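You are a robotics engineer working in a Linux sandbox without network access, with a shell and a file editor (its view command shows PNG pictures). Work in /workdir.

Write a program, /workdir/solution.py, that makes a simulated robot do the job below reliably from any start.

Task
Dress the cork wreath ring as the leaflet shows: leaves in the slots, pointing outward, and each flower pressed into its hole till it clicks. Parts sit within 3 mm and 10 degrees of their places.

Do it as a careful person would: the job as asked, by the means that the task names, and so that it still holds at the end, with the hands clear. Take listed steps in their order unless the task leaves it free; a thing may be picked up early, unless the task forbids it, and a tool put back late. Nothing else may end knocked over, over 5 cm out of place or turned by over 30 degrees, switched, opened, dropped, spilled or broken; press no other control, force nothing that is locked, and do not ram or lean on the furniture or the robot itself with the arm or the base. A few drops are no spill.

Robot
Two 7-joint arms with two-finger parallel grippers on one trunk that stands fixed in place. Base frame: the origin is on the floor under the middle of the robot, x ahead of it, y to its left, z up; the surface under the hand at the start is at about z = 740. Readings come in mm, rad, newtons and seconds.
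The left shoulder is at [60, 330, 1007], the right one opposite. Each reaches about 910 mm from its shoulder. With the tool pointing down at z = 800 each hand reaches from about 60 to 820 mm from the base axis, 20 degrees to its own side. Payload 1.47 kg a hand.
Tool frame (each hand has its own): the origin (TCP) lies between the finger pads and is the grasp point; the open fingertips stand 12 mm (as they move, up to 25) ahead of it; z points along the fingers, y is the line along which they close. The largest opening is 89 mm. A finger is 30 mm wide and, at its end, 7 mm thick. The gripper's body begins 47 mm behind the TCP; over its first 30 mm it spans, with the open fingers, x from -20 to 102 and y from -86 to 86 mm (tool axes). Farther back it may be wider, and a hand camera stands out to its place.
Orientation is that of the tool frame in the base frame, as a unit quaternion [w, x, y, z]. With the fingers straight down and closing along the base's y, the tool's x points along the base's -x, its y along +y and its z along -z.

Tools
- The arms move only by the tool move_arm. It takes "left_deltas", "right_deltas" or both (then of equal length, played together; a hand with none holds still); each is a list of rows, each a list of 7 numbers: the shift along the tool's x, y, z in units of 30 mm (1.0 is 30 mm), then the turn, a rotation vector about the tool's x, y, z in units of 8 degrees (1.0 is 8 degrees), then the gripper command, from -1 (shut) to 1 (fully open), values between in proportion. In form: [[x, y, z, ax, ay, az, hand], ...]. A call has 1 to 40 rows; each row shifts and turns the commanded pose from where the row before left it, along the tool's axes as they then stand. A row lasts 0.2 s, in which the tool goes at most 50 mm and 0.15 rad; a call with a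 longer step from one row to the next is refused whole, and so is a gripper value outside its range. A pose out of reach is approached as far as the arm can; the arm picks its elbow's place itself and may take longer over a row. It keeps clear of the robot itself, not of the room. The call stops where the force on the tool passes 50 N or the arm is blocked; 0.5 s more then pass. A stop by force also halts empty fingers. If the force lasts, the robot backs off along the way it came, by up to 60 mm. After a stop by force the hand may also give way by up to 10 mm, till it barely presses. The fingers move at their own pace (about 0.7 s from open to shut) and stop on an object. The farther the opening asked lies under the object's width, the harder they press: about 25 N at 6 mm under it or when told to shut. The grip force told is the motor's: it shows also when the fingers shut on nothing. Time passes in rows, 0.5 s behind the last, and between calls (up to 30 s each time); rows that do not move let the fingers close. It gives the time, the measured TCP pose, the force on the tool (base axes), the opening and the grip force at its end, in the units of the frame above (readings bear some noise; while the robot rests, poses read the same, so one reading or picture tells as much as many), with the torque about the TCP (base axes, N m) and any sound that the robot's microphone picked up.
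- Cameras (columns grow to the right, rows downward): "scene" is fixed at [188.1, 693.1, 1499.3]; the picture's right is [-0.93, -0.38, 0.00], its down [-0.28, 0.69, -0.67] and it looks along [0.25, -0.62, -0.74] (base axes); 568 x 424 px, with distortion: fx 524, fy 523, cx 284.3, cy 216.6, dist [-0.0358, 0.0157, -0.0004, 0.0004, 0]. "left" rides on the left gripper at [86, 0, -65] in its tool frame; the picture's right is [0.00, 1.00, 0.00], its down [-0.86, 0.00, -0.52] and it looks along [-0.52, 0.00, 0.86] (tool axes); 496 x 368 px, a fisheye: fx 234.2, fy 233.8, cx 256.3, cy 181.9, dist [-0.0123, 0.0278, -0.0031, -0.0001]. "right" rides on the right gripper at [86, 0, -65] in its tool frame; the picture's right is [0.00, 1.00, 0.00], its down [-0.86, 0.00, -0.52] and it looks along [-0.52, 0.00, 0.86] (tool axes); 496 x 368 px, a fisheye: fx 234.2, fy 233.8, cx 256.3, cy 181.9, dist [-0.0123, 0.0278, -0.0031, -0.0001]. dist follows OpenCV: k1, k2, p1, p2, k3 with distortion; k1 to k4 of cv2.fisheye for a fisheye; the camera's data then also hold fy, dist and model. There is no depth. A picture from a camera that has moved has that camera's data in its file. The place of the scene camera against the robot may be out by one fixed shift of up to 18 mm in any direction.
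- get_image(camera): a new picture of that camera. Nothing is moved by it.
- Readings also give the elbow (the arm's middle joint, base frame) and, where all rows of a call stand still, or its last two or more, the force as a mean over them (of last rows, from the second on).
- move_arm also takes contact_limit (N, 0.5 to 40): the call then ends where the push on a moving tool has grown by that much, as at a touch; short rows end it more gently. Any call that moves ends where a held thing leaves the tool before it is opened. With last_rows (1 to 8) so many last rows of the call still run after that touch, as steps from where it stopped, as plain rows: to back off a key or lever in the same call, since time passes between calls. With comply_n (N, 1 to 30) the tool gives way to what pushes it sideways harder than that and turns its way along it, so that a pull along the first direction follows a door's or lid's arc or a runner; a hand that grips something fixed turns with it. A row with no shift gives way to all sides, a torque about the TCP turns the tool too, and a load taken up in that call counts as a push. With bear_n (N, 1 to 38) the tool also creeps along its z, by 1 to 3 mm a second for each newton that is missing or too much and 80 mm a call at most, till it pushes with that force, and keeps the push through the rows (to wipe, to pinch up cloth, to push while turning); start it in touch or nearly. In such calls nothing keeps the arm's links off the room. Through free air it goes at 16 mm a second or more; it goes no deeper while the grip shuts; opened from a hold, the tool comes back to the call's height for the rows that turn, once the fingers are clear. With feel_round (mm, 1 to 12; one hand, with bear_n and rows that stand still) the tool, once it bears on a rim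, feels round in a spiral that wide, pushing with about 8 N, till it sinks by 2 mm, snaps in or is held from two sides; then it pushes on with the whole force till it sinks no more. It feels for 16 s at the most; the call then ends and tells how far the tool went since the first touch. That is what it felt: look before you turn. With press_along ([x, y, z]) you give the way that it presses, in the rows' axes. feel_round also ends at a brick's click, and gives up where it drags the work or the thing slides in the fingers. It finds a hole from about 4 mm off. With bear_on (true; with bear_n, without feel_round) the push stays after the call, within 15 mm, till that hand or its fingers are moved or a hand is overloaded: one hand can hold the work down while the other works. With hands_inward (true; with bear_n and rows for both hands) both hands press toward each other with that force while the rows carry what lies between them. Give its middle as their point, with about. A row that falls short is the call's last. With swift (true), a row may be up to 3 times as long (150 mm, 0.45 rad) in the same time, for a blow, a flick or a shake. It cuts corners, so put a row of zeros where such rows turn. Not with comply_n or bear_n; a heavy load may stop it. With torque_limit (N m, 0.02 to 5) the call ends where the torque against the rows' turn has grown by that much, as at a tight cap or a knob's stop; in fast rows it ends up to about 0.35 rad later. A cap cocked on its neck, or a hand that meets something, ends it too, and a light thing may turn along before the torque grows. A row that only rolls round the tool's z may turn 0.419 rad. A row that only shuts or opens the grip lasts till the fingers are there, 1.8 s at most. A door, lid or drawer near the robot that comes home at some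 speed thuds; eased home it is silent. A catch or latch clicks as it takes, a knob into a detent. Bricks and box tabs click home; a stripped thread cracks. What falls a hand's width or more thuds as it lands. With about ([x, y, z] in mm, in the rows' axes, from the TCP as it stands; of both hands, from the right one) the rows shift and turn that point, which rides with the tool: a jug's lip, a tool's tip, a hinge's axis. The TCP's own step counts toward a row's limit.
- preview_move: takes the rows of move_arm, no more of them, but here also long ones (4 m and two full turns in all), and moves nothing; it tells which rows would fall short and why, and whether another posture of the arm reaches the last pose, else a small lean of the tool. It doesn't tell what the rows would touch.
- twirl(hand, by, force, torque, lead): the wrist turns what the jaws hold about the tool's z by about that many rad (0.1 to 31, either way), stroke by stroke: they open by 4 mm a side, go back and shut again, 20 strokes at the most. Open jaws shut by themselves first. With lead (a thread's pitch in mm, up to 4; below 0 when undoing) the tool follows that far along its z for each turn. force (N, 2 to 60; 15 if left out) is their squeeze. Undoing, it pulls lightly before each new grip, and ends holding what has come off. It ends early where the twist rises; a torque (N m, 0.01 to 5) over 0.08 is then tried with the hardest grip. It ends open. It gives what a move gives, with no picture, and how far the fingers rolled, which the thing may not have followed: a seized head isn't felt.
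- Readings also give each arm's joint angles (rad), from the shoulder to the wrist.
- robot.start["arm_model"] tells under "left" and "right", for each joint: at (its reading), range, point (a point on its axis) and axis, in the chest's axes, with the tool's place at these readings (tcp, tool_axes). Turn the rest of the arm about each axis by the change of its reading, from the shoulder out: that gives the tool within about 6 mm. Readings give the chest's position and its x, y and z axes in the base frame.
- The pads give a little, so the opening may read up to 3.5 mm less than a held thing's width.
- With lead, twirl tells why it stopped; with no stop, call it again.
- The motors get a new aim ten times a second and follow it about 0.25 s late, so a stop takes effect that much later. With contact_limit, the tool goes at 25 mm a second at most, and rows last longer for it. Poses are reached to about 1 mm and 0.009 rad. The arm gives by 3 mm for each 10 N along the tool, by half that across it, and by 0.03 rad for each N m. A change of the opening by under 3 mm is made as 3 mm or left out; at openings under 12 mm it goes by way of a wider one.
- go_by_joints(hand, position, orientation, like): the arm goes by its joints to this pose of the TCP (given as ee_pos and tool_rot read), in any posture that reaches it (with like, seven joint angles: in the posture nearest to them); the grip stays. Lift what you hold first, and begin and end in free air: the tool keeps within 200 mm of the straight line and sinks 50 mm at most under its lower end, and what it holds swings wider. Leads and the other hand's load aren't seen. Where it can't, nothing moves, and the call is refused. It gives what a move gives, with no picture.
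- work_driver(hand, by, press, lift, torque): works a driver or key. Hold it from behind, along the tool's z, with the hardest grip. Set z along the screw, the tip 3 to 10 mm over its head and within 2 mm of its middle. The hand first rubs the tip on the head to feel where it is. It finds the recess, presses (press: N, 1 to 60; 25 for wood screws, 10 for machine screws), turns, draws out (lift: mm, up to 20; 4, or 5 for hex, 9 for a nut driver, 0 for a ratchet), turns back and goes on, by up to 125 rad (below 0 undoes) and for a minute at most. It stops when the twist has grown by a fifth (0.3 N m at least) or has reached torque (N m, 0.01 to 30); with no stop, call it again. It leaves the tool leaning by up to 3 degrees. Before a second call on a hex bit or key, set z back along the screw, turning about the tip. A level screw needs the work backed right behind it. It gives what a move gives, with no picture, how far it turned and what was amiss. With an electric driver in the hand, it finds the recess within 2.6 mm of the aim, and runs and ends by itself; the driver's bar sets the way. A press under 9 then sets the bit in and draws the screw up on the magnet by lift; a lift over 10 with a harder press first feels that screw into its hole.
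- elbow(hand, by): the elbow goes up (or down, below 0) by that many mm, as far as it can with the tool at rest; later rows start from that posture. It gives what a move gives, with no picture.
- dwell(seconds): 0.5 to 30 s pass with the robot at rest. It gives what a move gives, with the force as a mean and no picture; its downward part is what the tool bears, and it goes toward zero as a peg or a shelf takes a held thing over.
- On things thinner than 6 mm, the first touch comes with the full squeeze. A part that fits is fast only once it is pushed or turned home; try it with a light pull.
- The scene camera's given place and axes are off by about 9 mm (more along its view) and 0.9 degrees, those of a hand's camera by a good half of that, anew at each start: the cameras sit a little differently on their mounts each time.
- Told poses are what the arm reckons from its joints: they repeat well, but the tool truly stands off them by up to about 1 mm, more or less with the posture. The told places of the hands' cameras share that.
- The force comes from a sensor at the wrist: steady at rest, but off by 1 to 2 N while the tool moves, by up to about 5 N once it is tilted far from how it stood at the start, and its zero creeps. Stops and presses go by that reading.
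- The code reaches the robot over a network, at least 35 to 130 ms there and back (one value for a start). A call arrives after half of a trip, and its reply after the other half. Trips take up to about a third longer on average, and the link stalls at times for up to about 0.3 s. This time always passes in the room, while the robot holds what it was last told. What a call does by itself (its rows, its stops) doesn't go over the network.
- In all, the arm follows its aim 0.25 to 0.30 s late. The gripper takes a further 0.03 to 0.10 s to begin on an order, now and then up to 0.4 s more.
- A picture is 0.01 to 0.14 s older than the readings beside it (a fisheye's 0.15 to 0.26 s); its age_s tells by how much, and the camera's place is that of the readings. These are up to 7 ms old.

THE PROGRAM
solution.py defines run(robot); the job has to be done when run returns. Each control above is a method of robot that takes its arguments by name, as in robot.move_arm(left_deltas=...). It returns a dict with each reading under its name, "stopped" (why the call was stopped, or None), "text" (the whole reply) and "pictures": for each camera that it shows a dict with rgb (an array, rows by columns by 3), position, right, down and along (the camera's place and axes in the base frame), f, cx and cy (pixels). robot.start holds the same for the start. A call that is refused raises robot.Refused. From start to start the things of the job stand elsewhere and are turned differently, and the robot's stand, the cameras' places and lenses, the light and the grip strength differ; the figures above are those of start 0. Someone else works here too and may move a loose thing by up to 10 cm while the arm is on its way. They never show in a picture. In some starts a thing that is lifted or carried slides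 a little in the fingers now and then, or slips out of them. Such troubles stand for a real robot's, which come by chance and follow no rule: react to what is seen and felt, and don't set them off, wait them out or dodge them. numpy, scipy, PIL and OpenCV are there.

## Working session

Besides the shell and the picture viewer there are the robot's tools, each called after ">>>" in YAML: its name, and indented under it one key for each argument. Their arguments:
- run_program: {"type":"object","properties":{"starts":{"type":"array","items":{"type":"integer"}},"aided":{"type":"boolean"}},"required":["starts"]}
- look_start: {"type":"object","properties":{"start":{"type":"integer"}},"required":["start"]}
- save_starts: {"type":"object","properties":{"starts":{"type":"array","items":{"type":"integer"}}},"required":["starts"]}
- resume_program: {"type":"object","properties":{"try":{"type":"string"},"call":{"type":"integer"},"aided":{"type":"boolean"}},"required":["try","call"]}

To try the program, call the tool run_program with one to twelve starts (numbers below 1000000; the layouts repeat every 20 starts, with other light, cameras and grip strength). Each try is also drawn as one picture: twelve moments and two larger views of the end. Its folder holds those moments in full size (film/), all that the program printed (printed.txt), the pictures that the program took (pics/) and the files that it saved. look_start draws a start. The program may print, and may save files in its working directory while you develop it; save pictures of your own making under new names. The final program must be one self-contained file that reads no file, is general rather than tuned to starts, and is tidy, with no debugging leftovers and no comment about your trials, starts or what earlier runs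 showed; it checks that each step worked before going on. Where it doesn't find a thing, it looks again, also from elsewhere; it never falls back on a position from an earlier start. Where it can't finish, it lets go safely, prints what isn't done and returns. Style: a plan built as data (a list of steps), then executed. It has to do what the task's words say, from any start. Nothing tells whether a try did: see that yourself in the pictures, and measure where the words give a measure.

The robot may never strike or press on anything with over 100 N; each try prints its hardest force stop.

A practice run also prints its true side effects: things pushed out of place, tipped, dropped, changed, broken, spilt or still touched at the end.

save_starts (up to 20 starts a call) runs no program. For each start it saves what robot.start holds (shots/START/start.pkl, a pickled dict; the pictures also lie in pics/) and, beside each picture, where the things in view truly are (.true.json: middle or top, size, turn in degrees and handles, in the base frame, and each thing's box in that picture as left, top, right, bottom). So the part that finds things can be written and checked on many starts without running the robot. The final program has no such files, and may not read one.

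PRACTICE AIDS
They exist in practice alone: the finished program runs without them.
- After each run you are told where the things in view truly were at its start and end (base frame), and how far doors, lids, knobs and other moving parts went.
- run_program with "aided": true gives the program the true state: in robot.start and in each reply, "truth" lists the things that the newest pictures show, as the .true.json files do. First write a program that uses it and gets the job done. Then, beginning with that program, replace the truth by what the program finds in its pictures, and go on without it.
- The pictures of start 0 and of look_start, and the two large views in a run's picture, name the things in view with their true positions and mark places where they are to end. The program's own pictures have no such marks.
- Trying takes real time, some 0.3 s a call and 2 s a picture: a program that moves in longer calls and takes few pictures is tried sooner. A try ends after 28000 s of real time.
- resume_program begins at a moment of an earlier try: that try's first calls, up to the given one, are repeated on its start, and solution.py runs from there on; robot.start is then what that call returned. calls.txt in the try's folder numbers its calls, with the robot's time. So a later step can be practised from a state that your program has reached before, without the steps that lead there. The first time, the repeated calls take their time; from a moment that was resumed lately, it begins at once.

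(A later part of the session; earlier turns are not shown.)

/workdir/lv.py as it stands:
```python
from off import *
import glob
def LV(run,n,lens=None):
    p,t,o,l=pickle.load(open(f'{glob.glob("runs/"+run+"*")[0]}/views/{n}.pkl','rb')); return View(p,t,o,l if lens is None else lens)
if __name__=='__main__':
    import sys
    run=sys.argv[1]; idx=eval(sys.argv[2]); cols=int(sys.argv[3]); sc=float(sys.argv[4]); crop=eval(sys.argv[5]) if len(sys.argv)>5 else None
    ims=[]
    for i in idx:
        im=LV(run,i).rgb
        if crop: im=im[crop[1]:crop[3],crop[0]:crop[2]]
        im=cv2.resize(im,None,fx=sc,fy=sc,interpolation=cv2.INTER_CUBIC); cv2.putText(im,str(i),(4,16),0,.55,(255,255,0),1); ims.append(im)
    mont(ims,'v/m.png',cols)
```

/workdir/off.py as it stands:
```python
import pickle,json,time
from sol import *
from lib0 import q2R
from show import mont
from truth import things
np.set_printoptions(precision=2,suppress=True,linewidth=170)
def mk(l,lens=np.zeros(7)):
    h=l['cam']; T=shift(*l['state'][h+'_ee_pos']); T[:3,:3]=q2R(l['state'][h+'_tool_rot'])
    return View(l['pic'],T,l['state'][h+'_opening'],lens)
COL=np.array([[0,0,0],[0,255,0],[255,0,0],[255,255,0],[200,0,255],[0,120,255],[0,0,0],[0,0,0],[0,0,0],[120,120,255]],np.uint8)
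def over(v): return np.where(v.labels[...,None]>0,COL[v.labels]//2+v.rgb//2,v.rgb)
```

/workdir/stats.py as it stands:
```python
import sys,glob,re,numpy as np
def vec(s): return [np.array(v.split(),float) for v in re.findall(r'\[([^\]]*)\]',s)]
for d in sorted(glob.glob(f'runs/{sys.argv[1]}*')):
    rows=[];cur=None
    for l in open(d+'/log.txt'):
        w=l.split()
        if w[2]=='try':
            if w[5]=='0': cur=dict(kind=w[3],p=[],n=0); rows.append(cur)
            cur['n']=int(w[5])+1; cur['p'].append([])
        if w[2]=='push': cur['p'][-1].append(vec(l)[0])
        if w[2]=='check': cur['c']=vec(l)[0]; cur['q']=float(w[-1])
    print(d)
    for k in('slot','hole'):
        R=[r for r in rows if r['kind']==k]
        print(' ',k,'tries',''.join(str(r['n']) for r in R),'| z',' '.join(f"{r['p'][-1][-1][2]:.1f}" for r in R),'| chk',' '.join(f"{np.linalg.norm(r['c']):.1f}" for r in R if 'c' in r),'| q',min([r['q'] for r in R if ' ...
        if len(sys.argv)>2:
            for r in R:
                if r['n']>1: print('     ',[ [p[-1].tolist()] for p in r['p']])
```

>>> run_program:
  starts: [1,3,4,5,6,7,9,10,11,13,18,19]
  aided: true

```text
start 1: the program ran to its end; ended at 1160 s after 700 calls; force stops 0; side effects: none; picture: runs/017_start1/film.png
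truly, at the start (base frame, mm): cork wreath ring middle [413.0, 34.0, 757.0], turned -97.0 degrees; leaf pick middle [296.0, 386.0, 759.0], turned 25.0 degrees; leaf pick middle [309.0, 282.0, 759.0], turned -92.0 degrees; leaf pick middle [264.0, 482.0, 747.0], turned 159.0 degrees; leaf pick middle [553.0, 467.0, 747.0], turned 7.0 degrees; leaf pick middle [433.0, 384.0, 759.0], turned -92.0 degrees; leaf pick middle [429.0, 277.0, 759.0], turned -92.0 degrees; leaf pick middle [493.0, 382.0, 759.0], turned -92.0 degrees; leaf pick middle [489.0, 275.0, 759.0], turned -92.0 degrees; paper rose middle [286.0, -466.0, 765.0], turned 82.0 degrees; paper poppy middle [496.0, -198.0, 769.0], turned -42.0 degrees; paper dahlia middle [385.0, -446.0, 765.0], turned -87.0 degrees; paper poppy middle [441.0, -357.0, 769.0], turned 38.0 degrees; paper rose middle [292.0, -373.0, 762.0], turned 97.0 degrees; paper dahlia middle [432.0, -282.0, 769.0], turned 118.0 degrees; paper poppy middle [476.0, -443.0, 765.0], turned -75.0 degrees
truly, at the end (base frame, mm): cork wreath ring middle [415.0, 37.0, 757.0], turned -96.0 degrees; leaf pick middle [485.0, -85.0, 765.0], turned -61.0 degrees; leaf pick middle [346.0, 159.0, 765.0], turned 120.0 degrees; leaf pick middle [321.0, -67.0, 765.0], turned -133.0 degrees; leaf pick middle [400.0, -102.0, 765.0], turned -97.0 degrees; leaf pick middle [543.0, -21.0, 765.0], turned -24.0 degrees; leaf pick middle [553.0, 66.0, 765.0], turned 11.0 degrees; leaf pick middle [510.0, 140.0, 765.0], turned 46.0 degrees; leaf pick middle [431.0, 177.0, 765.0], turned 84.0 degrees; paper rose middle [512.0, 27.0, 775.0], turned -175.0 degrees; paper poppy middle [455.0, 126.0, 775.0], turned -41.0 degrees; paper dahlia middle [435.0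, -58.0, 775.0], turned -73.0 degrees; paper poppy middle [487.0, -28.0, 775.0], turned 106.0 degrees; paper rose middle [331.0, -11.0, 775.0], turned -94.0 degrees; paper dahlia middle [396.0, 132.0, 775.0], turned 129.0 degrees; paper poppy middle [375.0, -51.0, 775.0], turned -94.0 degrees
The wreath is dressed.

start 3: the program ran to its end; ended at 2135 s after 1403 calls; force stops 0; side effects: none; picture: runs/017_start3/film.png
truly, at the start (base frame, mm): cork wreath ring middle [456.0, -20.0, 757.0], turned 24.0 degrees; leaf pick middle [365.0, 350.0, 759.0], turned -90.0 degrees; leaf pick middle [365.0, 243.0, 759.0], turned -90.0 degrees; leaf pick middle [425.0, 389.0, 759.0], turned -48.0 degrees; leaf pick middle [298.0, 330.0, 747.0], turned -128.0 degrees; leaf pick middle [485.0, 350.0, 759.0], turned -90.0 degrees; leaf pick middle [485.0, 243.0, 759.0], turned -90.0 degrees; leaf pick middle [574.0, 315.0, 754.0], turned 154.0 degrees; leaf pick middle [545.0, 243.0, 759.0], turned -90.0 degrees; paper rose middle [311.0, -491.0, 765.0], turned -87.0 degrees; paper poppy middle [583.0, -359.0, 756.0], turned 29.0 degrees; paper dahlia middle [321.0, -405.0, 756.0], turned -117.0 degrees; paper poppy middle [455.0, -425.0, 769.0], turned 30.0 degrees; paper rose middle [380.0, -275.0, 769.0], turned 70.0 degrees; paper dahlia middle [402.0, -509.0, 765.0], turned -103.0 degrees; paper poppy middle [530.0, -425.0, 769.0], turned 150.0 degrees
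truly, at the end (base frame, mm): cork wreath ring middle [455.0, -19.0, 757.0], turned 24.0 degrees; leaf pick middle [384.0, -141.0, 765.0], turned -120.0 degrees; leaf pick middle [441.0, 121.0, 765.0], turned 96.0 degrees; leaf pick middle [361.0, 86.0, 765.0], turned 132.0 degrees; leaf pick middle [326.0, -76.0, 765.0], turned -157.0 degrees; leaf pick middle [584.0, 37.0, 765.0], turned 24.0 degrees; leaf pick middle [592.0, -49.0, 765.0], turned -12.0 degrees; leaf pick middle [318.0, 11.0, 765.0], turned 169.0 degrees; leaf pick middle [526.0, 102.0, 765.0], turned 60.0 degrees; paper rose middle [416.0, 70.0, 775.0], turned -22.0 degrees; paper poppy middle [476.0, 76.0, 775.0], turned -100.0 degrees; paper dahlia middle [383.0, -83.0, 775.0], turned 166.0 degrees; paper poppy middle [359.0, -29.0, 775.0], turned -60.0 degrees; paper rose middle [539.0, -68.0, 775.0], turned 105.0 degrees; paper dahlia middle [371.0, 30.0, 775.0], turned -3.0 degrees; paper poppy middle [552.0, -9.0, 775.0], turned -109.0 degrees
put: the leaf does not go into slot 5
put: the leaf slipped out
put: the rose is no longer where it was
put: the right arm did not get through: stopped (right hand): the held thing left the tool; the commanded pose is now the measured one
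put: no poppy could be taken
put: no poppy could be taken
put: no poppy could be taken
The wreath is dressed.

start 4: the program ran to its end; ended at 1127 s after 704 calls; force stops 0; side effects: none; picture: runs/017_start4/film.png
truly, at the start (base frame, mm): cork wreath ring middle [480.0, 85.0, 757.0], turned -157.0 degrees; leaf pick middle [350.0, 453.0, 759.0], turned -12.0 degrees; leaf pick middle [306.0, 358.0, 751.0], turned 73.0 degrees; leaf pick middle [387.0, 545.0, 747.0], turned 145.0 degrees; leaf pick middle [613.0, 387.0, 747.0], turned 54.0 degrees; leaf pick middle [485.0, 450.0, 759.0], turned -90.0 degrees; leaf pick middle [485.0, 343.0, 759.0], turned -90.0 degrees; leaf pick middle [545.0, 450.0, 759.0], turned -90.0 degrees; leaf pick middle [545.0, 343.0, 759.0], turned -90.0 degrees; paper rose middle [380.0, -325.0, 769.0], turned -90.0 degrees; paper poppy middle [530.0, -175.0, 769.0], turned -50.0 degrees; paper dahlia middle [306.0, -259.0, 765.0], turned -160.0 degrees; paper poppy middle [385.0, -394.0, 765.0], turned -90.0 degrees; paper rose middle [305.0, -184.0, 765.0], turned -105.0 degrees; paper dahlia middle [306.0, -355.0, 765.0], turned 91.0 degrees; paper poppy middle [518.0, -384.0, 756.0], turned 27.0 degrees
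truly, at the end (base frame, mm): cork wreath ring middle [465.0, 71.0, 757.0], turned -158.0 degrees; leaf pick middle [330.0, 107.0, 765.0], turned 165.0 degrees; leaf pick middle [390.0, -47.0, 765.0], turned -122.0 degrees; leaf pick middle [475.0, -68.0, 765.0], turned -86.0 degrees; leaf pick middle [334.0, 20.0, 765.0], turned -159.0 degrees; leaf pick middle [601.0, 37.0, 765.0], turned -13.0 degrees; leaf pick middle [596.0, 124.0, 765.0], turned 23.0 degrees; leaf pick middle [555.0, -36.0, 765.0], turned -49.0 degrees; leaf pick middle [540.0, 190.0, 765.0], turned 58.0 degrees; paper rose middle [489.0, 165.0, 775.0], turned 21.0 degrees; paper poppy middle [562.0, 77.0, 775.0], turned -141.0 degrees; paper dahlia middle [391.0, 10.0, 775.0], turned -35.0 degrees; paper poppy middle [368.0, 65.0, 775.0], turned 29.0 degrees; paper rose middle [501.0, -19.0, 775.0], turned -134.0 degrees; paper dahlia middle [547.0, 19.0, 775.0], turned -21.0 degrees; paper poppy middle [441.0, -23.0, 775.0], turned -69.0 degrees
put: the poppy is no longer where it was
The wreath is dressed.

start 5: the program ran to its end; ended at 1072 s after 659 calls; force stops 0; side effects: none; picture: runs/017_start5/film.png
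truly, at the start (base frame, mm): cork wreath ring middle [464.0, 18.0, 757.0], turned 116.0 degrees; leaf pick middle [365.0, 400.0, 759.0], turned -90.0 degrees; leaf pick middle [365.0, 293.0, 759.0], turned -90.0 degrees; leaf pick middle [619.0, 281.0, 747.0], turned -22.0 degrees; leaf pick middle [308.0, 407.0, 747.0], turned -97.0 degrees; leaf pick middle [485.0, 400.0, 759.0], turned -90.0 degrees; leaf pick middle [485.0, 293.0, 759.0], turned -90.0 degrees; leaf pick middle [574.0, 413.0, 754.0], turned 149.0 degrees; leaf pick middle [545.0, 293.0, 759.0], turned -90.0 degrees; paper rose middle [322.0, -381.0, 756.0], turned -83.0 degrees; paper poppy middle [530.0, -225.0, 769.0], turned -50.0 degrees; paper dahlia middle [305.0, -307.0, 765.0], turned -115.0 degrees; paper poppy middle [358.0, -469.0, 765.0], turned 109.0 degrees; paper rose middle [380.0, -225.0, 769.0], turned 70.0 degrees; paper dahlia middle [455.0, -300.0, 769.0], turned 110.0 degrees; paper poppy middle [549.0, -433.0, 756.0], turned -149.0 degrees
truly, at the end (base frame, mm): cork wreath ring middle [465.0, 24.0, 757.0], turned 117.0 degrees; leaf pick middle [528.0, -101.0, 765.0], turned -64.0 degrees; leaf pick middle [341.0, 88.0, 765.0], turned 152.0 degrees; leaf pick middle [365.0, -74.0, 765.0], turned -135.0 degrees; leaf pick middle [443.0, -115.0, 765.0], turned -99.0 degrees; leaf pick middle [488.0, 162.0, 765.0], turned 81.0 degrees; leaf pick middle [402.0, 149.0, 765.0], turned 117.0 degrees; leaf pick middle [327.0, 3.0, 765.0], turned -171.0 degrees; leaf pick middle [590.0, -41.0, 765.0], turned -27.0 degrees; paper rose middle [379.0, -20.0, 775.0], turned 51.0 degrees; paper poppy middle [451.0, 120.0, 775.0], turned -47.0 degrees; paper dahlia middle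 [421.0, -62.0, 775.0], turned -152.0 degrees; paper poppy middle [480.0, -72.0, 775.0], turned 136.0 degrees; paper rose middle [510.0, 110.0, 775.0], turned -163.0 degrees; paper dahlia middle [397.0, 93.0, 775.0], turned 164.0 degrees; paper poppy middle [370.0, 40.0, 775.0], turned -135.0 degrees
The wreath is dressed.

start 6: the program ran to its end; ended at 1072 s after 667 calls; force stops 0; side effects: none; picture: runs/017_start6/film.png
truly, at the start (base frame, mm): cork wreath ring middle [645.0, 19.0, 757.0], turned 3.0 degrees; leaf pick middle [465.0, 350.0, 759.0], turned -90.0 degrees; leaf pick middle [427.0, 202.0, 754.0], turned -80.0 degrees; leaf pick middle [457.0, 452.0, 747.0], turned 95.0 degrees; leaf pick middle [525.0, 243.0, 759.0], turned -90.0 degrees; leaf pick middle [585.0, 350.0, 759.0], turned -90.0 degrees; leaf pick middle [585.0, 243.0, 759.0], turned -90.0 degrees; leaf pick middle [632.0, 463.0, 751.0], turned 132.0 degrees; leaf pick middle [645.0, 243.0, 759.0], turned -90.0 degrees; paper rose middle [407.0, -257.0, 765.0], turned -13.0 degrees; paper poppy middle [649.0, -257.0, 769.0], turned -51.0 degrees; paper dahlia middle [497.0, -328.0, 769.0], turned -11.0 degrees; paper poppy middle [405.0, -417.0, 765.0], turned 53.0 degrees; paper rose middle [484.0, -517.0, 765.0], turned 69.0 degrees; paper dahlia middle [572.0, -330.0, 769.0], turned 109.0 degrees; paper poppy middle [615.0, -490.0, 765.0], turned -89.0 degrees
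truly, at the end (base frame, mm): cork wreath ring middle [525.0, 24.0, 757.0], turned 7.0 degrees; leaf pick middle [665.0, 41.0, 765.0], turned 7.0 degrees; leaf pick middle [402.0, 92.0, 765.0], turned 151.0 degrees; leaf pick middle [386.0, 7.0, 765.0], turned -173.0 degrees; leaf pick middle [553.0, 161.0, 765.0], turned 78.0 degrees; leaf pick middle [466.0, 151.0, 765.0], turned 114.0 degrees; leaf pick middle [648.0, -44.0, 765.0], turned -28.0 degrees; leaf pick middle [422.0, -73.0, 765.0], turned -137.0 degrees; leaf pick middle [629.0, 119.0, 765.0], turned 42.0 degrees; paper rose middle [478.0, -61.0, 775.0], turned -67.0 degrees; paper poppy middle [572.0, 108.0, 775.0], turned 120.0 degrees; paper dahlia middle [437.0, -17.0, 775.0], turned 113.0 degrees; paper poppy middle [430.0, 42.0, 775.0], turned 158.0 degrees; paper rose middle [591.0, -48.0, 775.0], turned -27.0 degrees; paper dahlia middle [459.0, 95.0, 775.0], turned 160.0 degrees; paper poppy middle [620.0, 5.0, 775.0], turned -165.0 degrees
The wreath is dressed.

start 7: the program ran to its end; ended at 1024 s after 628 calls; force stops 0; side effects: none; picture: runs/017_start7/film.png
truly, at the start (base frame, mm): cork wreath ring middle [567.0, 56.0, 757.0], turned -69.0 degrees; leaf pick middle [465.0, 450.0, 759.0], turned -90.0 degrees; leaf pick middle [465.0, 343.0, 759.0], turned -90.0 degrees; leaf pick middle [545.0, 529.0, 747.0], turned -10.0 degrees; leaf pick middle [396.0, 443.0, 747.0], turned 154.0 degrees; leaf pick middle [585.0, 450.0, 759.0], turned -90.0 degrees; leaf pick middle [585.0, 343.0, 759.0], turned -90.0 degrees; leaf pick middle [674.0, 488.0, 754.0], turned 145.0 degrees; leaf pick middle [645.0, 343.0, 759.0], turned -90.0 degrees;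 paper rose middle [406.0, -181.0, 765.0], turned 91.0 degrees; paper poppy middle [630.0, -175.0, 769.0], turned -50.0 degrees; paper dahlia middle [425.0, -257.0, 765.0], turned -151.0 degrees; paper poppy middle [555.0, -325.0, 769.0], turned 30.0 degrees; paper rose middle [480.0, -175.0, 769.0], turned 70.0 degrees; paper dahlia middle [555.0, -250.0, 769.0], turned 110.0 degrees; paper poppy middle [610.0, -419.0, 765.0], turned -45.0 degrees
truly, at the end (base frame, mm): cork wreath ring middle [524.0, 39.0, 757.0], turned -70.0 degrees; leaf pick middle [640.0, -39.0, 765.0], turned -32.0 degrees; leaf pick middle [564.0, 174.0, 765.0], turned 72.0 degrees; leaf pick middle [485.0, -95.0, 765.0], turned -104.0 degrees; leaf pick middle [409.0, 120.0, 765.0], turned 143.0 degrees; leaf pick middle [478.0, 172.0, 765.0], turned 107.0 degrees; leaf pick middle [664.0, 45.0, 765.0], turned 4.0 degrees; leaf pick middle [572.0, -92.0, 765.0], turned -68.0 degrees; leaf pick middle [635.0, 126.0, 765.0], turned 39.0 degrees; paper rose middle [469.0, -41.0, 775.0], turned 17.0 degrees; paper poppy middle [617.0, 12.0, 775.0], turned 156.0 degrees; paper dahlia middle [583.0, -37.0, 775.0], turned 63.0 degrees; paper poppy middle [521.0, 136.0, 775.0], turned -159.0 degrees; paper rose middle [615.0, 72.0, 775.0], turned -6.0 degrees; paper dahlia middle [579.0, 119.0, 775.0], turned -130.0 degrees; paper poppy middle [527.0, -58.0, 775.0], turned -38.0 degrees
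The wreath is dressed.

start 9: the program ran to its end; ended at 1054 s after 660 calls; force stops 0; side effects: none; picture: runs/017_start9/film.png
truly, at the start (base frame, mm): cork wreath ring middle [523.0, 90.0, 757.0], turned -174.0 degrees; leaf pick middle [365.0, 449.0, 759.0], turned -90.0 degrees; leaf pick middle [365.0, 342.0, 759.0], turned -90.0 degrees; leaf pick middle [297.0, 504.0, 747.0], turned 132.0 degrees; leaf pick middle [425.0, 342.0, 759.0], turned -90.0 degrees; leaf pick middle [485.0, 449.0, 759.0], turned -90.0 degrees; leaf pick middle [485.0, 342.0, 759.0], turned -90.0 degrees; leaf pick middle [573.0, 467.0, 754.0], turned -140.0 degrees; leaf pick middle [615.0, 286.0, 751.0], turned -95.0 degrees; paper rose middle [322.0, -287.0, 765.0], turned 12.0 degrees; paper poppy middle [467.0, -411.0, 765.0], turned -122.0 degrees; paper dahlia middle [426.0, -245.0, 769.0], turned 0.0 degrees; paper poppy middle [512.0, -306.0, 769.0], turned 40.0 degrees; paper rose middle [413.0, -171.0, 769.0], turned 80.0 degrees; paper dahlia middle [500.0, -232.0, 769.0], turned 120.0 degrees; paper poppy middle [560.0, -389.0, 765.0], turned 117.0 degrees
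truly, at the end (base frame, mm): cork wreath ring middle [498.0, 68.0, 757.0], turned -175.0 degrees; leaf pick middle [378.0, 141.0, 765.0], turned 148.0 degrees; leaf pick middle [619.0, -3.0, 765.0], turned -30.0 degrees; leaf pick middle [467.0, -68.0, 765.0], turned -102.0 degrees; leaf pick middle [554.0, -60.0, 765.0], turned -66.0 degrees; leaf pick middle [604.0, 161.0, 765.0], turned 42.0 degrees; leaf pick middle [638.0, 81.0, 765.0], turned 6.0 degrees; leaf pick middle [358.0, 57.0, 765.0], turned -176.0 degrees; leaf pick middle [392.0, -24.0, 765.0], turned -139.0 degrees; paper rose middle [506.0, -28.0, 775.0], turned -8.0 degrees; paper poppy middle [404.0, 90.0, 775.0], turned -19.0 degrees; paper dahlia middle [587.0, 106.0, 775.0], turned -72.0 degrees; paper poppy middle [593.0, 47.0, 775.0], turned -22.0 degrees; paper dahlia middle [562.0, -5.0, 775.0], turned -23.0 degrees; paper poppy middle [448.0, -15.0, 775.0], turned 76.0 degrees; paper dahlia middle [409.0, 31.0, 775.0], turned 114.0 degrees
The wreath is dressed.

start 10: the program ran to its end; ended at 1120 s after 704 calls; force stops 1, the hardest at 50 N; side effects: none; picture: runs/017_start10/film.png
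truly, at the start (base frame, mm): cork wreath ring middle [511.0, 22.0, 757.0], turned -171.0 degrees; leaf pick middle [400.0, 397.0, 759.0], turned 6.0 degrees; leaf pick middle [415.0, 293.0, 759.0], turned -90.0 degrees; leaf pick middle [423.0, 499.0, 747.0], turned 43.0 degrees; leaf pick middle [475.0, 293.0, 759.0], turned -90.0 degrees; leaf pick middle [535.0, 400.0, 759.0], turned -90.0 degrees; leaf pick middle [535.0, 293.0, 759.0], turned -90.0 degrees; leaf pick middle [632.0, 415.0, 754.0], turned -107.0 degrees; leaf pick middle [610.0, 281.0, 759.0], turned 166.0 degrees; paper rose middle [358.0, -345.0, 765.0], turned -109.0 degrees; paper poppy middle [638.0, -203.0, 756.0], turned -102.0 degrees; paper dahlia middle [380.0, -466.0, 765.0], turned -130.0 degrees; paper poppy middle [463.0, -467.0, 765.0], turned 48.0 degrees; paper rose middle [355.0, -250.0, 765.0], turned 161.0 degrees; paper dahlia middle [505.0, -300.0, 769.0], turned 110.0 degrees; paper poppy middle [582.0, -443.0, 765.0], turned 89.0 degrees
truly, at the end (base frame, mm): cork wreath ring middle [511.0, 29.0, 757.0], turned -171.0 degrees; leaf pick middle [610.0, 127.0, 765.0], turned 45.0 degrees; leaf pick middle [574.0, -96.0, 765.0], turned -63.0 degrees; leaf pick middle [411.0, -70.0, 765.0], turned -135.0 degrees; leaf pick middle [635.0, -35.0, 765.0], turned -28.0 degrees; leaf pick middle [385.0, 93.0, 765.0], turned 153.0 degrees; leaf pick middle [649.0, 50.0, 765.0], turned 9.0 degrees; leaf pick middle [372.0, 8.0, 765.0], turned -170.0 degrees; leaf pick middle [488.0, -110.0, 765.0], turned -99.0 degrees; paper rose middle [443.0, 98.0, 775.0], turned -52.0 degrees; paper poppy middle [466.0, -57.0, 775.0], turned 38.0 degrees; paper dahlia middle [424.0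, -15.0, 775.0], turned 26.0 degrees; paper poppy middle [415.0, 45.0, 775.0], turned 154.0 degrees; paper rose middle [525.0, -67.0, 775.0], turned 144.0 degrees; paper dahlia middle [597.0, 72.0, 775.0], turned 56.0 degrees; paper poppy middle [606.0, 13.0, 775.0], turned 15.0 degrees
put: the left arm did not get through: stopped (left hand): the force on the tool passed its limit at 50 N (the readings are from after the stop); the commanded pose is now the measured one
The wreath is dressed.

start 11: the program ran to its end; ended at 1422 s after 864 calls; force stops 0; side effects: none; picture: runs/017_start11/film.png
truly, at the start (base frame, mm): cork wreath ring middle [454.0, 134.0, 757.0], turned -87.0 degrees; leaf pick middle [309.0, 494.0, 759.0], turned -92.0 degrees; leaf pick middle [306.0, 387.0, 759.0], turned -92.0 degrees; leaf pick middle [524.0, 575.0, 747.0], turned -6.0 degrees; leaf pick middle [428.0, 558.0, 747.0], turned 10.0 degrees; leaf pick middle [429.0, 490.0, 759.0], turned -92.0 degrees; leaf pick middle [426.0, 383.0, 759.0], turned -92.0 degrees; leaf pick middle [489.0, 489.0, 759.0], turned -92.0 degrees; leaf pick middle [486.0, 382.0, 759.0], turned -92.0 degrees; paper rose middle [394.0, -343.0, 765.0], turned 81.0 degrees; paper poppy middle [480.0, -125.0, 769.0], turned -50.0 degrees; paper dahlia middle [271.0, -209.0, 756.0], turned -76.0 degrees; paper poppy middle [255.0, -288.0, 765.0], turned -177.0 degrees; paper rose middle [319.0, -333.0, 756.0], turned 173.0 degrees; paper dahlia middle [405.0, -200.0, 769.0], turned 110.0 degrees; paper poppy middle [488.0, -340.0, 765.0], turned 72.0 degrees
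truly, at the end (base frame, mm): cork wreath ring middle [440.0, 108.0, 757.0], turned -87.0 degrees; leaf pick middle [575.0, 73.0, 765.0], turned -14.0 degrees; leaf pick middle [351.0, 217.0, 765.0], turned 128.0 degrees; leaf pick middle [529.0, 0.0, 765.0], turned -50.0 degrees; leaf pick middle [448.0, -32.0, 765.0], turned -87.0 degrees; leaf pick middle [363.0, -10.0, 765.0], turned -124.0 degrees; leaf pick middle [432.0, 248.0, 765.0], turned 93.0 degrees; leaf pick middle [515.0, 226.0, 765.0], turned 57.0 degrees; leaf pick middle [570.0, 159.0, 765.0], turned 22.0 degrees; paper rose middle [358.0, 160.0, 775.0], turned -52.0 degrees; paper poppy middle [464.0, 202.0, 775.0], turned 77.0 degrees; paper dahlia middle [475.0, 17.0, 775.0], turned -64.0 degrees; paper poppy middle [415.0, 14.0, 775.0], turned 50.0 degrees; paper rose middle [364.0, 46.0, 775.0], turned -146.0 degrees; paper dahlia middle [515.0, 169.0, 775.0], turned 69.0 degrees; paper poppy middle [521.0, 55.0, 775.0], turned -39.0 degrees
put: the left arm did not get through: stopped (left hand): the held thing left the tool; the commanded pose is now the measured one
put: the poppy is no longer where it was
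The wreath is dressed.

start 13: the program ran to its end; ended at 1114 s after 684 calls; force stops 0; side effects: none; picture: runs/017_start13/film.png
truly, at the start (base frame, mm): cork wreath ring middle [531.0, -52.0, 757.0], turned 9.0 degrees; leaf pick middle [404.0, 306.0, 759.0], turned -82.0 degrees; leaf pick middle [419.0, 200.0, 759.0], turned -82.0 degrees; leaf pick middle [474.0, 423.0, 747.0], turned -138.0 degrees; leaf pick middle [479.0, 208.0, 759.0], turned -82.0 degrees; leaf pick middle [540.0, 443.0, 751.0], turned 67.0 degrees; leaf pick middle [538.0, 216.0, 759.0], turned -82.0 degrees; leaf pick middle [583.0, 331.0, 759.0], turned -82.0 degrees; leaf pick middle [597.0, 225.0, 759.0], turned -82.0 degrees; paper rose middle [361.0, -381.0, 765.0], turned -80.0 degrees; paper poppy middle [580.0, -275.0, 769.0], turned -50.0 degrees; paper dahlia middle [359.0, -515.0, 765.0], turned 14.0 degrees; paper poppy middle [357.0, -270.0, 765.0], turned 156.0 degrees; paper rose middle [430.0, -275.0, 769.0], turned 70.0 degrees; paper dahlia middle [477.0, -513.0, 765.0], turned -32.0 degrees; paper poppy middle [574.0, -483.0, 756.0], turned -5.0 degrees
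truly, at the end (base frame, mm): cork wreath ring middle [507.0, -24.0, 757.0], turned 10.0 degrees; leaf pick middle [381.0, 38.0, 765.0], turned 154.0 degrees; leaf pick middle [442.0, 100.0, 765.0], turned 118.0 degrees; leaf pick middle [369.0, -48.0, 765.0], turned -171.0 degrees; leaf pick middle [606.0, 75.0, 765.0], turned 45.0 degrees; leaf pick middle [409.0, -126.0, 765.0], turned -134.0 degrees; leaf pick middle [646.0, -1.0, 765.0], turned 9.0 degrees; leaf pick middle [528.0, 115.0, 765.0], turned 81.0 degrees; leaf pick middle [633.0, -87.0, 765.0], turned -26.0 degrees; paper rose middle [464.0, -111.0, 775.0], turned -102.0 degrees; paper poppy middle [550.0, 63.0, 775.0], turned 95.0 degrees; paper dahlia middle [421.0, -70.0, 775.0], turned 173.0 degrees; paper poppy middle [411.0, -10.0, 775.0], turned -128.0 degrees; paper rose middle [491.0, 71.0, 775.0], turned 75.0 degrees; paper dahlia middle [438.0, 43.0, 775.0], turned 54.0 degrees; paper poppy middle [603.0, -38.0, 775.0], turned 167.0 degrees
The wreath is dressed.

start 18: the program ran to its end; ended at 1056 s after 664 calls; force stops 0; side effects: none; picture: runs/017_start18/film.png
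truly, at the start (base frame, mm): cork wreath ring middle [464.0, 45.0, 757.0], turned -74.0 degrees; leaf pick middle [299.0, 455.0, 751.0], turned 80.0 degrees; leaf pick middle [365.0, 343.0, 759.0], turned -90.0 degrees; leaf pick middle [618.0, 277.0, 747.0], turned -36.0 degrees; leaf pick middle [503.0, 541.0, 747.0], turned 23.0 degrees; leaf pick middle [485.0, 450.0, 759.0], turned -90.0 degrees; leaf pick middle [485.0, 343.0, 759.0], turned -90.0 degrees; leaf pick middle [545.0, 450.0, 759.0], turned -90.0 degrees; leaf pick middle [545.0, 343.0, 759.0], turned -90.0 degrees; paper rose middle [322.0, -328.0, 756.0], turned 99.0 degrees; paper poppy middle [530.0, -175.0, 769.0], turned -50.0 degrees; paper dahlia middle [380.0, -250.0, 769.0], turned -10.0 degrees; paper poppy middle [491.0, -385.0, 765.0], turned -85.0 degrees; paper rose middle [380.0, -175.0, 769.0], turned 70.0 degrees; paper dahlia middle [455.0, -250.0, 769.0], turned 110.0 degrees; paper poppy middle [364.0, -419.0, 765.0], turned -30.0 degrees
truly, at the end (base frame, mm): cork wreath ring middle [465.0, 47.0, 757.0], turned -73.0 degrees; leaf pick middle [418.0, -86.0, 765.0], turned -109.0 degrees; leaf pick middle [605.0, 44.0, 765.0], turned -1.0 degrees; leaf pick middle [353.0, 132.0, 765.0], turned 143.0 degrees; leaf pick middle [505.0, -87.0, 765.0], turned -74.0 degrees; leaf pick middle [580.0, 128.0, 765.0], turned 35.0 degrees; leaf pick middle [577.0, -38.0, 765.0], turned -37.0 degrees; leaf pick middle [511.0, 180.0, 765.0], turned 71.0 degrees; leaf pick middle [424.0, 182.0, 765.0], turned 107.0 degrees; paper rose middle [406.0, -30.0, 775.0], turned 58.0 degrees; paper poppy middle [467.0, 144.0, 775.0], turned 103.0 degrees; paper dahlia middle [520.0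, -32.0, 775.0], turned 0.0 degrees; paper poppy middle [556.0, 15.0, 775.0], turned 176.0 degrees; paper rose middle [373.0, 79.0, 775.0], turned 32.0 degrees; paper dahlia middle [523.0, 125.0, 775.0], turned -89.0 degrees; paper poppy middle [463.0, -50.0, 775.0], turned -26.0 degrees
The wreath is dressed.

start 19: the program ran to its end; ended at 1074 s after 707 calls; force stops 0; side effects: none; picture: runs/017_start19/film.png
truly, at the start (base frame, mm): cork wreath ring middle [454.0, 4.0, 757.0], turned 148.0 degrees; leaf pick middle [365.0, 400.0, 759.0], turned -90.0 degrees; leaf pick middle [291.0, 261.0, 751.0], turned -86.0 degrees; leaf pick middle [343.0, 475.0, 747.0], turned -45.0 degrees; leaf pick middle [425.0, 293.0, 759.0], turned -90.0 degrees; leaf pick middle [485.0, 400.0, 759.0], turned -90.0 degrees; leaf pick middle [485.0, 293.0, 759.0], turned -90.0 degrees; leaf pick middle [648.0, 415.0, 751.0], turned -28.0 degrees; leaf pick middle [545.0, 293.0, 759.0], turned -90.0 degrees; paper rose middle [305.0, -368.0, 765.0], turned 63.0 degrees; paper poppy middle [392.0, -462.0, 765.0], turned 44.0 degrees; paper dahlia middle [380.0, -300.0, 769.0], turned -10.0 degrees; paper poppy middle [455.0, -375.0, 769.0], turned 30.0 degrees; paper rose middle [380.0, -225.0, 769.0], turned 70.0 degrees; paper dahlia middle [306.0, -236.0, 765.0], turned 66.0 degrees; paper poppy middle [537.0, -424.0, 765.0], turned -53.0 degrees
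truly, at the end (base frame, mm): cork wreath ring middle [456.0, 9.0, 757.0], turned 148.0 degrees; leaf pick middle [337.0, 83.0, 765.0], turned 148.0 degrees; leaf pick middle [423.0, -127.0, 765.0], turned -104.0 degrees; leaf pick middle [317.0, -1.0, 765.0], turned -176.0 degrees; leaf pick middle [509.0, -121.0, 765.0], turned -68.0 degrees; leaf pick middle [402.0, 139.0, 765.0], turned 117.0 degrees; leaf pick middle [596.0, 19.0, 765.0], turned 4.0 degrees; leaf pick middle [349.0, -82.0, 765.0], turned -140.0 degrees; leaf pick middle [575.0, -64.0, 765.0], turned -32.0 degrees; paper rose middle [405.0, -73.0, 775.0], turned 36.0 degrees; paper poppy middle [367.0, -27.0, 775.0], turned -178.0 degrees; paper dahlia middle [551.0, -14.0, 775.0], turned 50.0 degrees; paper poppy middle [394.0, 84.0, 775.0], turned 81.0 degrees; paper rose middle [546.0, 46.0, 775.0], turned 149.0 degrees; paper dahlia middle [463.0, -87.0, 775.0], turned 45.0 degrees; paper poppy middle [519.0, -65.0, 775.0], turned -9.0 degrees
The wreath is dressed.
```

```bash
cd /workdir; python3 stats.py 017 | cut -c1-170; for s in 1 3 4 5 6 7 9 10 11 13 18 19; do echo "== $s $(grep -c REFUSED runs/017_start$s/log.txt) $(grep -c UNSEEN runs/017_start$s/log.txt) $(grep -c 'NO GRASP' runs/017_start$s/log.txt) $(grep -c laid runs/017_start$s/log.txt) $(grep -c home runs/017_start$s/log.txt) $(grep -c MISSING runs/017_start$s/log.txt) elbow $(sort -t' ' -k3,3n runs/017_start$s/elbow.txt 2>/dev/null | head -1)"; done
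```

```text
runs/017_start1
  slot tries 11311112 | z -12.9 -12.9 -10.0 -12.6 -12.8 -12.5 -12.2 -12.7 | chk 1.0 1.0 1.6 1.1 0.7 0.5 1.2 1.6 | q 0.99
  hole tries 111112111 | z -13.5 -12.4 -12.7 -14.5 -14.2 -13.2 -13.5 -15.3 -14.3 | chk 1.4 1.8 1.8 1.4 0.9 1.0 0.5 0.9 1.1 | q 0.87
runs/017_start10
  slot tries 21113311 | z -12.5 -12.6 -12.5 -12.6 -10.1 -12.8 -13.2 -12.8 | chk 0.7 0.9 0.8 0.8 1.6 1.0 1.1 1.0 | q 0.99
  hole tries 111113111 | z -14.3 -14.1 -13.9 -13.7 -13.8 -14.1 -14.4 -14.0 -13.9 | chk 1.1 1.1 0.1 0.9 0.7 0.5 1.3 1.2 0.4 | q 0.88
runs/017_start11
  slot tries 21213112 | z -12.9 -12.9 -13.3 -12.9 -10.9 -12.7 -12.3 -11.4 | chk 1.1 1.0 1.1 1.2 1.1 1.3 1.6 1.8 | q 0.99
  hole tries 111111115 | z -14.1 -13.4 -13.1 -14.2 -14.3 -15.5 -13.8 -13.9 -13.9 | chk 1.1 0.2 2.1 0.9 1.4 1.6 1.2 0.3 0.4 | q 0.86
runs/017_start13
  slot tries 11311331 | z -13.1 -12.8 -10.7 -12.5 -12.9 -10.5 -12.1 -11.0 | chk 0.8 1.0 1.5 1.5 0.9 1.6 1.7 1.6 | q 0.99
  hole tries 111111212 | z -13.9 -14.2 -13.7 -14.5 -14.0 -13.9 -14.8 -13.2 -14.3 | chk 0.7 0.5 0.6 0.9 0.2 0.2 1.0 1.0 1.3 | q 0.86
runs/017_start18
  slot tries 12121211 | z -12.4 -13.7 -12.8 -12.9 -12.4 -12.7 -12.6 -11.3 | chk 0.9 0.9 0.9 0.9 1.7 0.8 1.1 1.7 | q 0.99
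  hole tries 121111111 | z -13.8 -14.3 -13.2 -14.3 -14.2 -13.9 -13.9 -13.7 -13.9 | chk 1.2 0.9 1.2 0.9 0.9 0.6 1.8 2.2 1.0 | q 0.88
runs/017_start19
  slot tries 12111111 | z -12.7 -13.7 -13.9 -12.4 -12.5 -12.0 -10.9 -11.0 | chk 0.8 0.9 0.6 0.9 1.5 1.1 1.4 1.6 | q 0.99
  hole tries 311131211 | z -11.8 -14.2 -13.4 -14.2 -13.6 -13.1 -14.9 -13.5 -13.9 | chk 2.2 0.5 1.6 1.4 0.6 0.7 0.8 0.6 0.2 | q 0.87
runs/017_start3
  slot tries 111193322 | z -12.4 -12.5 -13.0 -13.4 -0.7 -11.6 -10.5 -12.4 -12.5 | chk 1.2 0.8 1.0 1.2 1.5 1.5 1.5 1.5 | q 0.98
  hole tries 111121413 | z -14.3 -13.9 -13.9 -15.2 -15.8 -14.9 -14.8 -14.3 -14.1 | chk 0.6 1.0 1.4 1.6 1.9 1.1 0.4 1.7 0.9 | q 0.88
runs/017_start4
  slot tries 11111121 | z -12.8 -12.3 -12.7 -12.6 -11.8 -12.5 -13.1 -11.0 | chk 1.0 1.0 0.9 0.9 1.3 1.0 1.2 1.4 | q 0.99
  hole tries 112113111 | z -13.8 -14.5 -15.0 -14.2 -13.6 -14.0 -13.6 -14.0 -14.1 | chk 2.1 0.7 0.5 1.2 0.6 0.6 1.7 0.4 0.6 | q 0.88
runs/017_start5
  slot tries 11312311 | z -12.8 -12.7 -10.8 -13.4 -13.2 -12.3 -12.6 -12.8 | chk 0.9 1.2 0.7 0.9 0.9 2.1 0.8 0.9 | q 0.99
  hole tries 111111112 | z -13.8 -14.4 -12.8 -14.3 -13.5 -14.3 -14.5 -13.7 -14.3 | chk 0.7 0.3 1.2 1.2 0.4 0.3 1.7 0.8 1.4 | q 0.89
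runs/017_start6
  slot tries 11111211 | z -12.4 -12.4 -12.3 -12.6 -13.0 -12.1 -12.1 -10.2 | chk 0.8 1.0 0.8 1.1 0.5 1.3 1.1 1.6 | q 0.92
  hole tries 111111111 | z -13.8 -13.9 -14.2 -13.8 -13.9 -14.0 -14.2 -13.7 -13.9 | chk 0.4 0.1 0.3 1.0 0.8 1.0 0.6 1.3 0.9 | q 0.89
runs/017_start7
  slot tries 11213121 | z -12.4 -12.5 -12.3 -12.7 -11.6 -12.8 -12.6 -12.1 | chk 1.2 1.3 1.5 1.0 0.9 1.7 0.9 1.7 | q 0.99
  hole tries 111111111 | z -14.0 -13.8 -13.9 -14.1 -14.2 -13.6 -13.8 -13.8 -13.5 | chk 0.5 1.5 0.6 1.5 0.9 1.1 0.1 1.9 0.8 | q 0.86
runs/017_start9
  slot tries 11121221 | z -12.3 -12.3 -12.1 -13.3 -12.8 -12.3 -12.7 -10.8 | chk 1.0 1.2 1.0 1.2 1.0 1.0 1.0 1.6 | q 0.99
  hole tries 111111211 | z -14.0 -13.9 -13.9 -14.2 -13.7 -13.7 -14.7 -13.7 -13.7 | chk 1.0 1.0 0.4 1.0 0.9 0.6 0.6 0.5 1.4 | q 0.87
== 1 1 0 0 2 1 0 elbow 
== 3 0 3 9 6 2 0 elbow 1165s [-57.0 -443.0 1256.8] [276.8 -375.5 870.2]
== 4 0 0 0 0 0 0 elbow 
== 5 0 1 0 1 1 0 elbow 0s [74.9 -465.0 1271.9] [414.0 -205.8 1016.4]
== 6 1 0 0 0 0 0 elbow 
== 7 0 0 0 0 0 0 elbow 
== 9 0 0 0 0 0 0 elbow 
== 10 0 0 0 1 0 0 elbow 719s [-69.1 -454.0 1245.0] [322.9 -361.8 869.6]
== 11 0 1 0 2 0 0 elbow 816s [-65.1 -452.1 1248.1] [310.9 -313.3 870.0]
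== 13 0 0 0 0 0 0 elbow 0s [58.0 -490.9 1256.9] [398.1 -236.5 1048.0]
== 18 0 2 0 1 0 0 elbow 668s [-67.9 -460.9 1242.1] [302.1 -299.1 869.9]
== 19 0 0 0 0 0 0 elbow 
```

```bash
cd /workdir && grep -B14 -A12 TROUBLE runs/017_start10/log.txt | cut -c1-200; grep -v "snap" runs/017_start10/stops.txt | cut -c1-250
```

```text
412s p57 held [-0.1 -0.8 -0.6] [-0.0 5.0 0.5]
412s p57 try slot 4 0
418s p57   push 3 [-0.1 0.1 -3.6] [0.1 -0.4 -0.1] False
420s p57   push 6 [-0.1 0.1 -3.6] [0.0 -0.1 0.1] False
423s p58 held [0.6 -0.5 -0.0] [0.0 0.0 -0.5]
423s p58 try slot 4 1
429s p58   push 3 [0.5 -0.0 -3.7] [0.3 -0.4 0.0] False
431s p58   push 6 [0.7 0.1 -3.8] [-0.1 -0.5 0.3] False
434s p59 held [-3.2 0.4 -0.2] [0.0 2.0 -0.0]
434s p59 try slot 4 2
440s p59   push 3 [0.5 -0.2 -3.2] [0.0 -0.9 -1.1] False
443s p59   push 6 [0.2 -0.3 -10.8] [0.0 -1.4 -0.5] False
445s p59   push 5 [0.1 -0.0 -12.8] [-0.2 -0.2 0.4] False
448s p60 check [1.0 0.2 0.0] [0.0 -0.0 0.4] 1.00
451s p60 TROUBLE put the left arm did not get through: stopped (left hand): the force on the tool passed its limit at 50 N (the readings are from after the stop); the comm
459s p61 ring [506.7 26.1] 99.14
506s p71 board [502.5 340.0] 0.00 0.75
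506s p71 board [505.0 -297.5] 0.00 0.82
506s p71 loose ((l [628.0 412.0] 0) (l [422.0 495.0] 0) (r [358.0 -345.0] 0) (r [355.0 -250.0] 0) (r [580.0 -298.0] 0) (p [582.0 -445.0] 0) (p [458.0 -475.0] 0) (p [640.0 -200.0] 0) (p [672.0 575.0] 0
524s p74 part leaf [636.2 439.9 752.9] 1.01 -0.00 -106.58 0.99 (3.17 [-1.0 0.3 -106.6])
530s p75 still 0.95 [-1.0 0.3 -106.6] 3.17
535s p75 grip 14.40 [0.3 0.2 -0.7] [-0.1 0.2 -0.2]
544s p76 held [1.7 -0.6 0.1] [0.0 -1.0 0.5]
544s p76 try slot 2 0
549s p76   push 3 [-0.6 -0.0 -0.3] [0.1 0.1 -0.5] False
551s p76   push 6 [-0.8 -0.0 -1.1] [0.1 -0.2 -0.1] False
553s p76   push 6 [-1.1 0.6 -2.6] [-0.4 0.2 -0.3] False
451s stopped (left hand): the force on the tool passed its limit at 50 N (the readings are from after the stop); the commanded pose is now the measured one | ['stops so far: 1, the hardest at 50 N']
```

```bash
cd /workdir && awk '$2>446 && $2<456' runs/017_start10/calls.txt; grep -E "loose|part" runs/017_start10/log.txt | head -9 | cut -c1-400; cat > tail2.py <<'EOF'

def run(robot):
    s=robot.start
    for k in ('left_ee_pos','left_tool_rot','left_force','left_joint angles','left_elbow','right_ee_pos','left_opening'): print(k,np.round(s[k],2).tolist())
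    robot.get_image(camera='scene'); robot.get_image(camera='left')
EOF
python3 lv.py 017_start10 "[12,13,59,60,61,72]" 3 0.9
```

```text
269 446.3 s move_arm
270 447.9 s move_arm
271 447.9 s get_image
272 449.3 s move_arm
273 450.9 s go_by_joints
274 451.7 s move_arm
275 452.5 s move_arm
99s p19 loose ((l [400.0 400.0] 0) (l [628.0 410.0] 0) (l [532.0 290.0] 0) (l [472.0 292.0] 0) (l [412.0 290.0] 0) (l [532.0 398.0] 0) (l [605.0 285.0] 0) (l [425.0 498.0] 0) (r [352.0 -250.0] 0) (r [355.0 -345.0] 0) (r [580.0 -300.0] 0) (p [582.0 -445.0] 0) (p [640.0 -200.0] 0) (p [460.0 -478.0] 0) (p [672.0 575.0] 0) (p [725.0 598.0] 0) (d [380.0 -465.0] 0) (d [505.0 -222.0] 0) (d [505.0 -298.0]
111s p22 part leaf [373.9 395.9 757.9] 0.37 0.00 6.72 1.00 (1.80 [0.0 -0.3 6.7])
174s p29 part leaf [534.1 319.9 758.3] 0.64 -0.01 -89.99 1.00 (0.76 [-0.3 -0.0 -90.0])
225s p35 part leaf [474.3 319.7 758.5] 0.64 -0.01 -90.13 0.99 (0.58 [-0.4 0.0 -90.1])
272s p41 part leaf [413.9 319.8 758.2] 0.39 -0.00 -89.72 0.99 (0.87 [-0.4 -0.0 -89.7])
321s p47 part leaf [534.2 425.7 758.0] 0.66 -0.01 -90.04 1.00 (0.89 [-0.4 0.0 -90.0])
391s p55 part leaf [632.8 275.6 757.9] 0.79 -0.00 165.76 1.00 (4.56 [-3.3 -12.9 165.8])
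506s p71 loose ((l [628.0 412.0] 0) (l [422.0 495.0] 0) (r [358.0 -345.0] 0) (r [355.0 -250.0] 0) (r [580.0 -298.0] 0) (p [582.0 -445.0] 0) (p [458.0 -475.0] 0) (p [640.0 -200.0] 0) (p [672.0 575.0] 0) (p [728.0 595.0] 0) (d [380.0 -465.0] 0) (d [505.0 -298.0] 0) (d [505.0 -222.0] 0))
524s p74 part leaf [636.2 439.9 752.9] 1.01 -0.00 -106.58 0.99 (3.17 [-1.0 0.3 -106.6])
```

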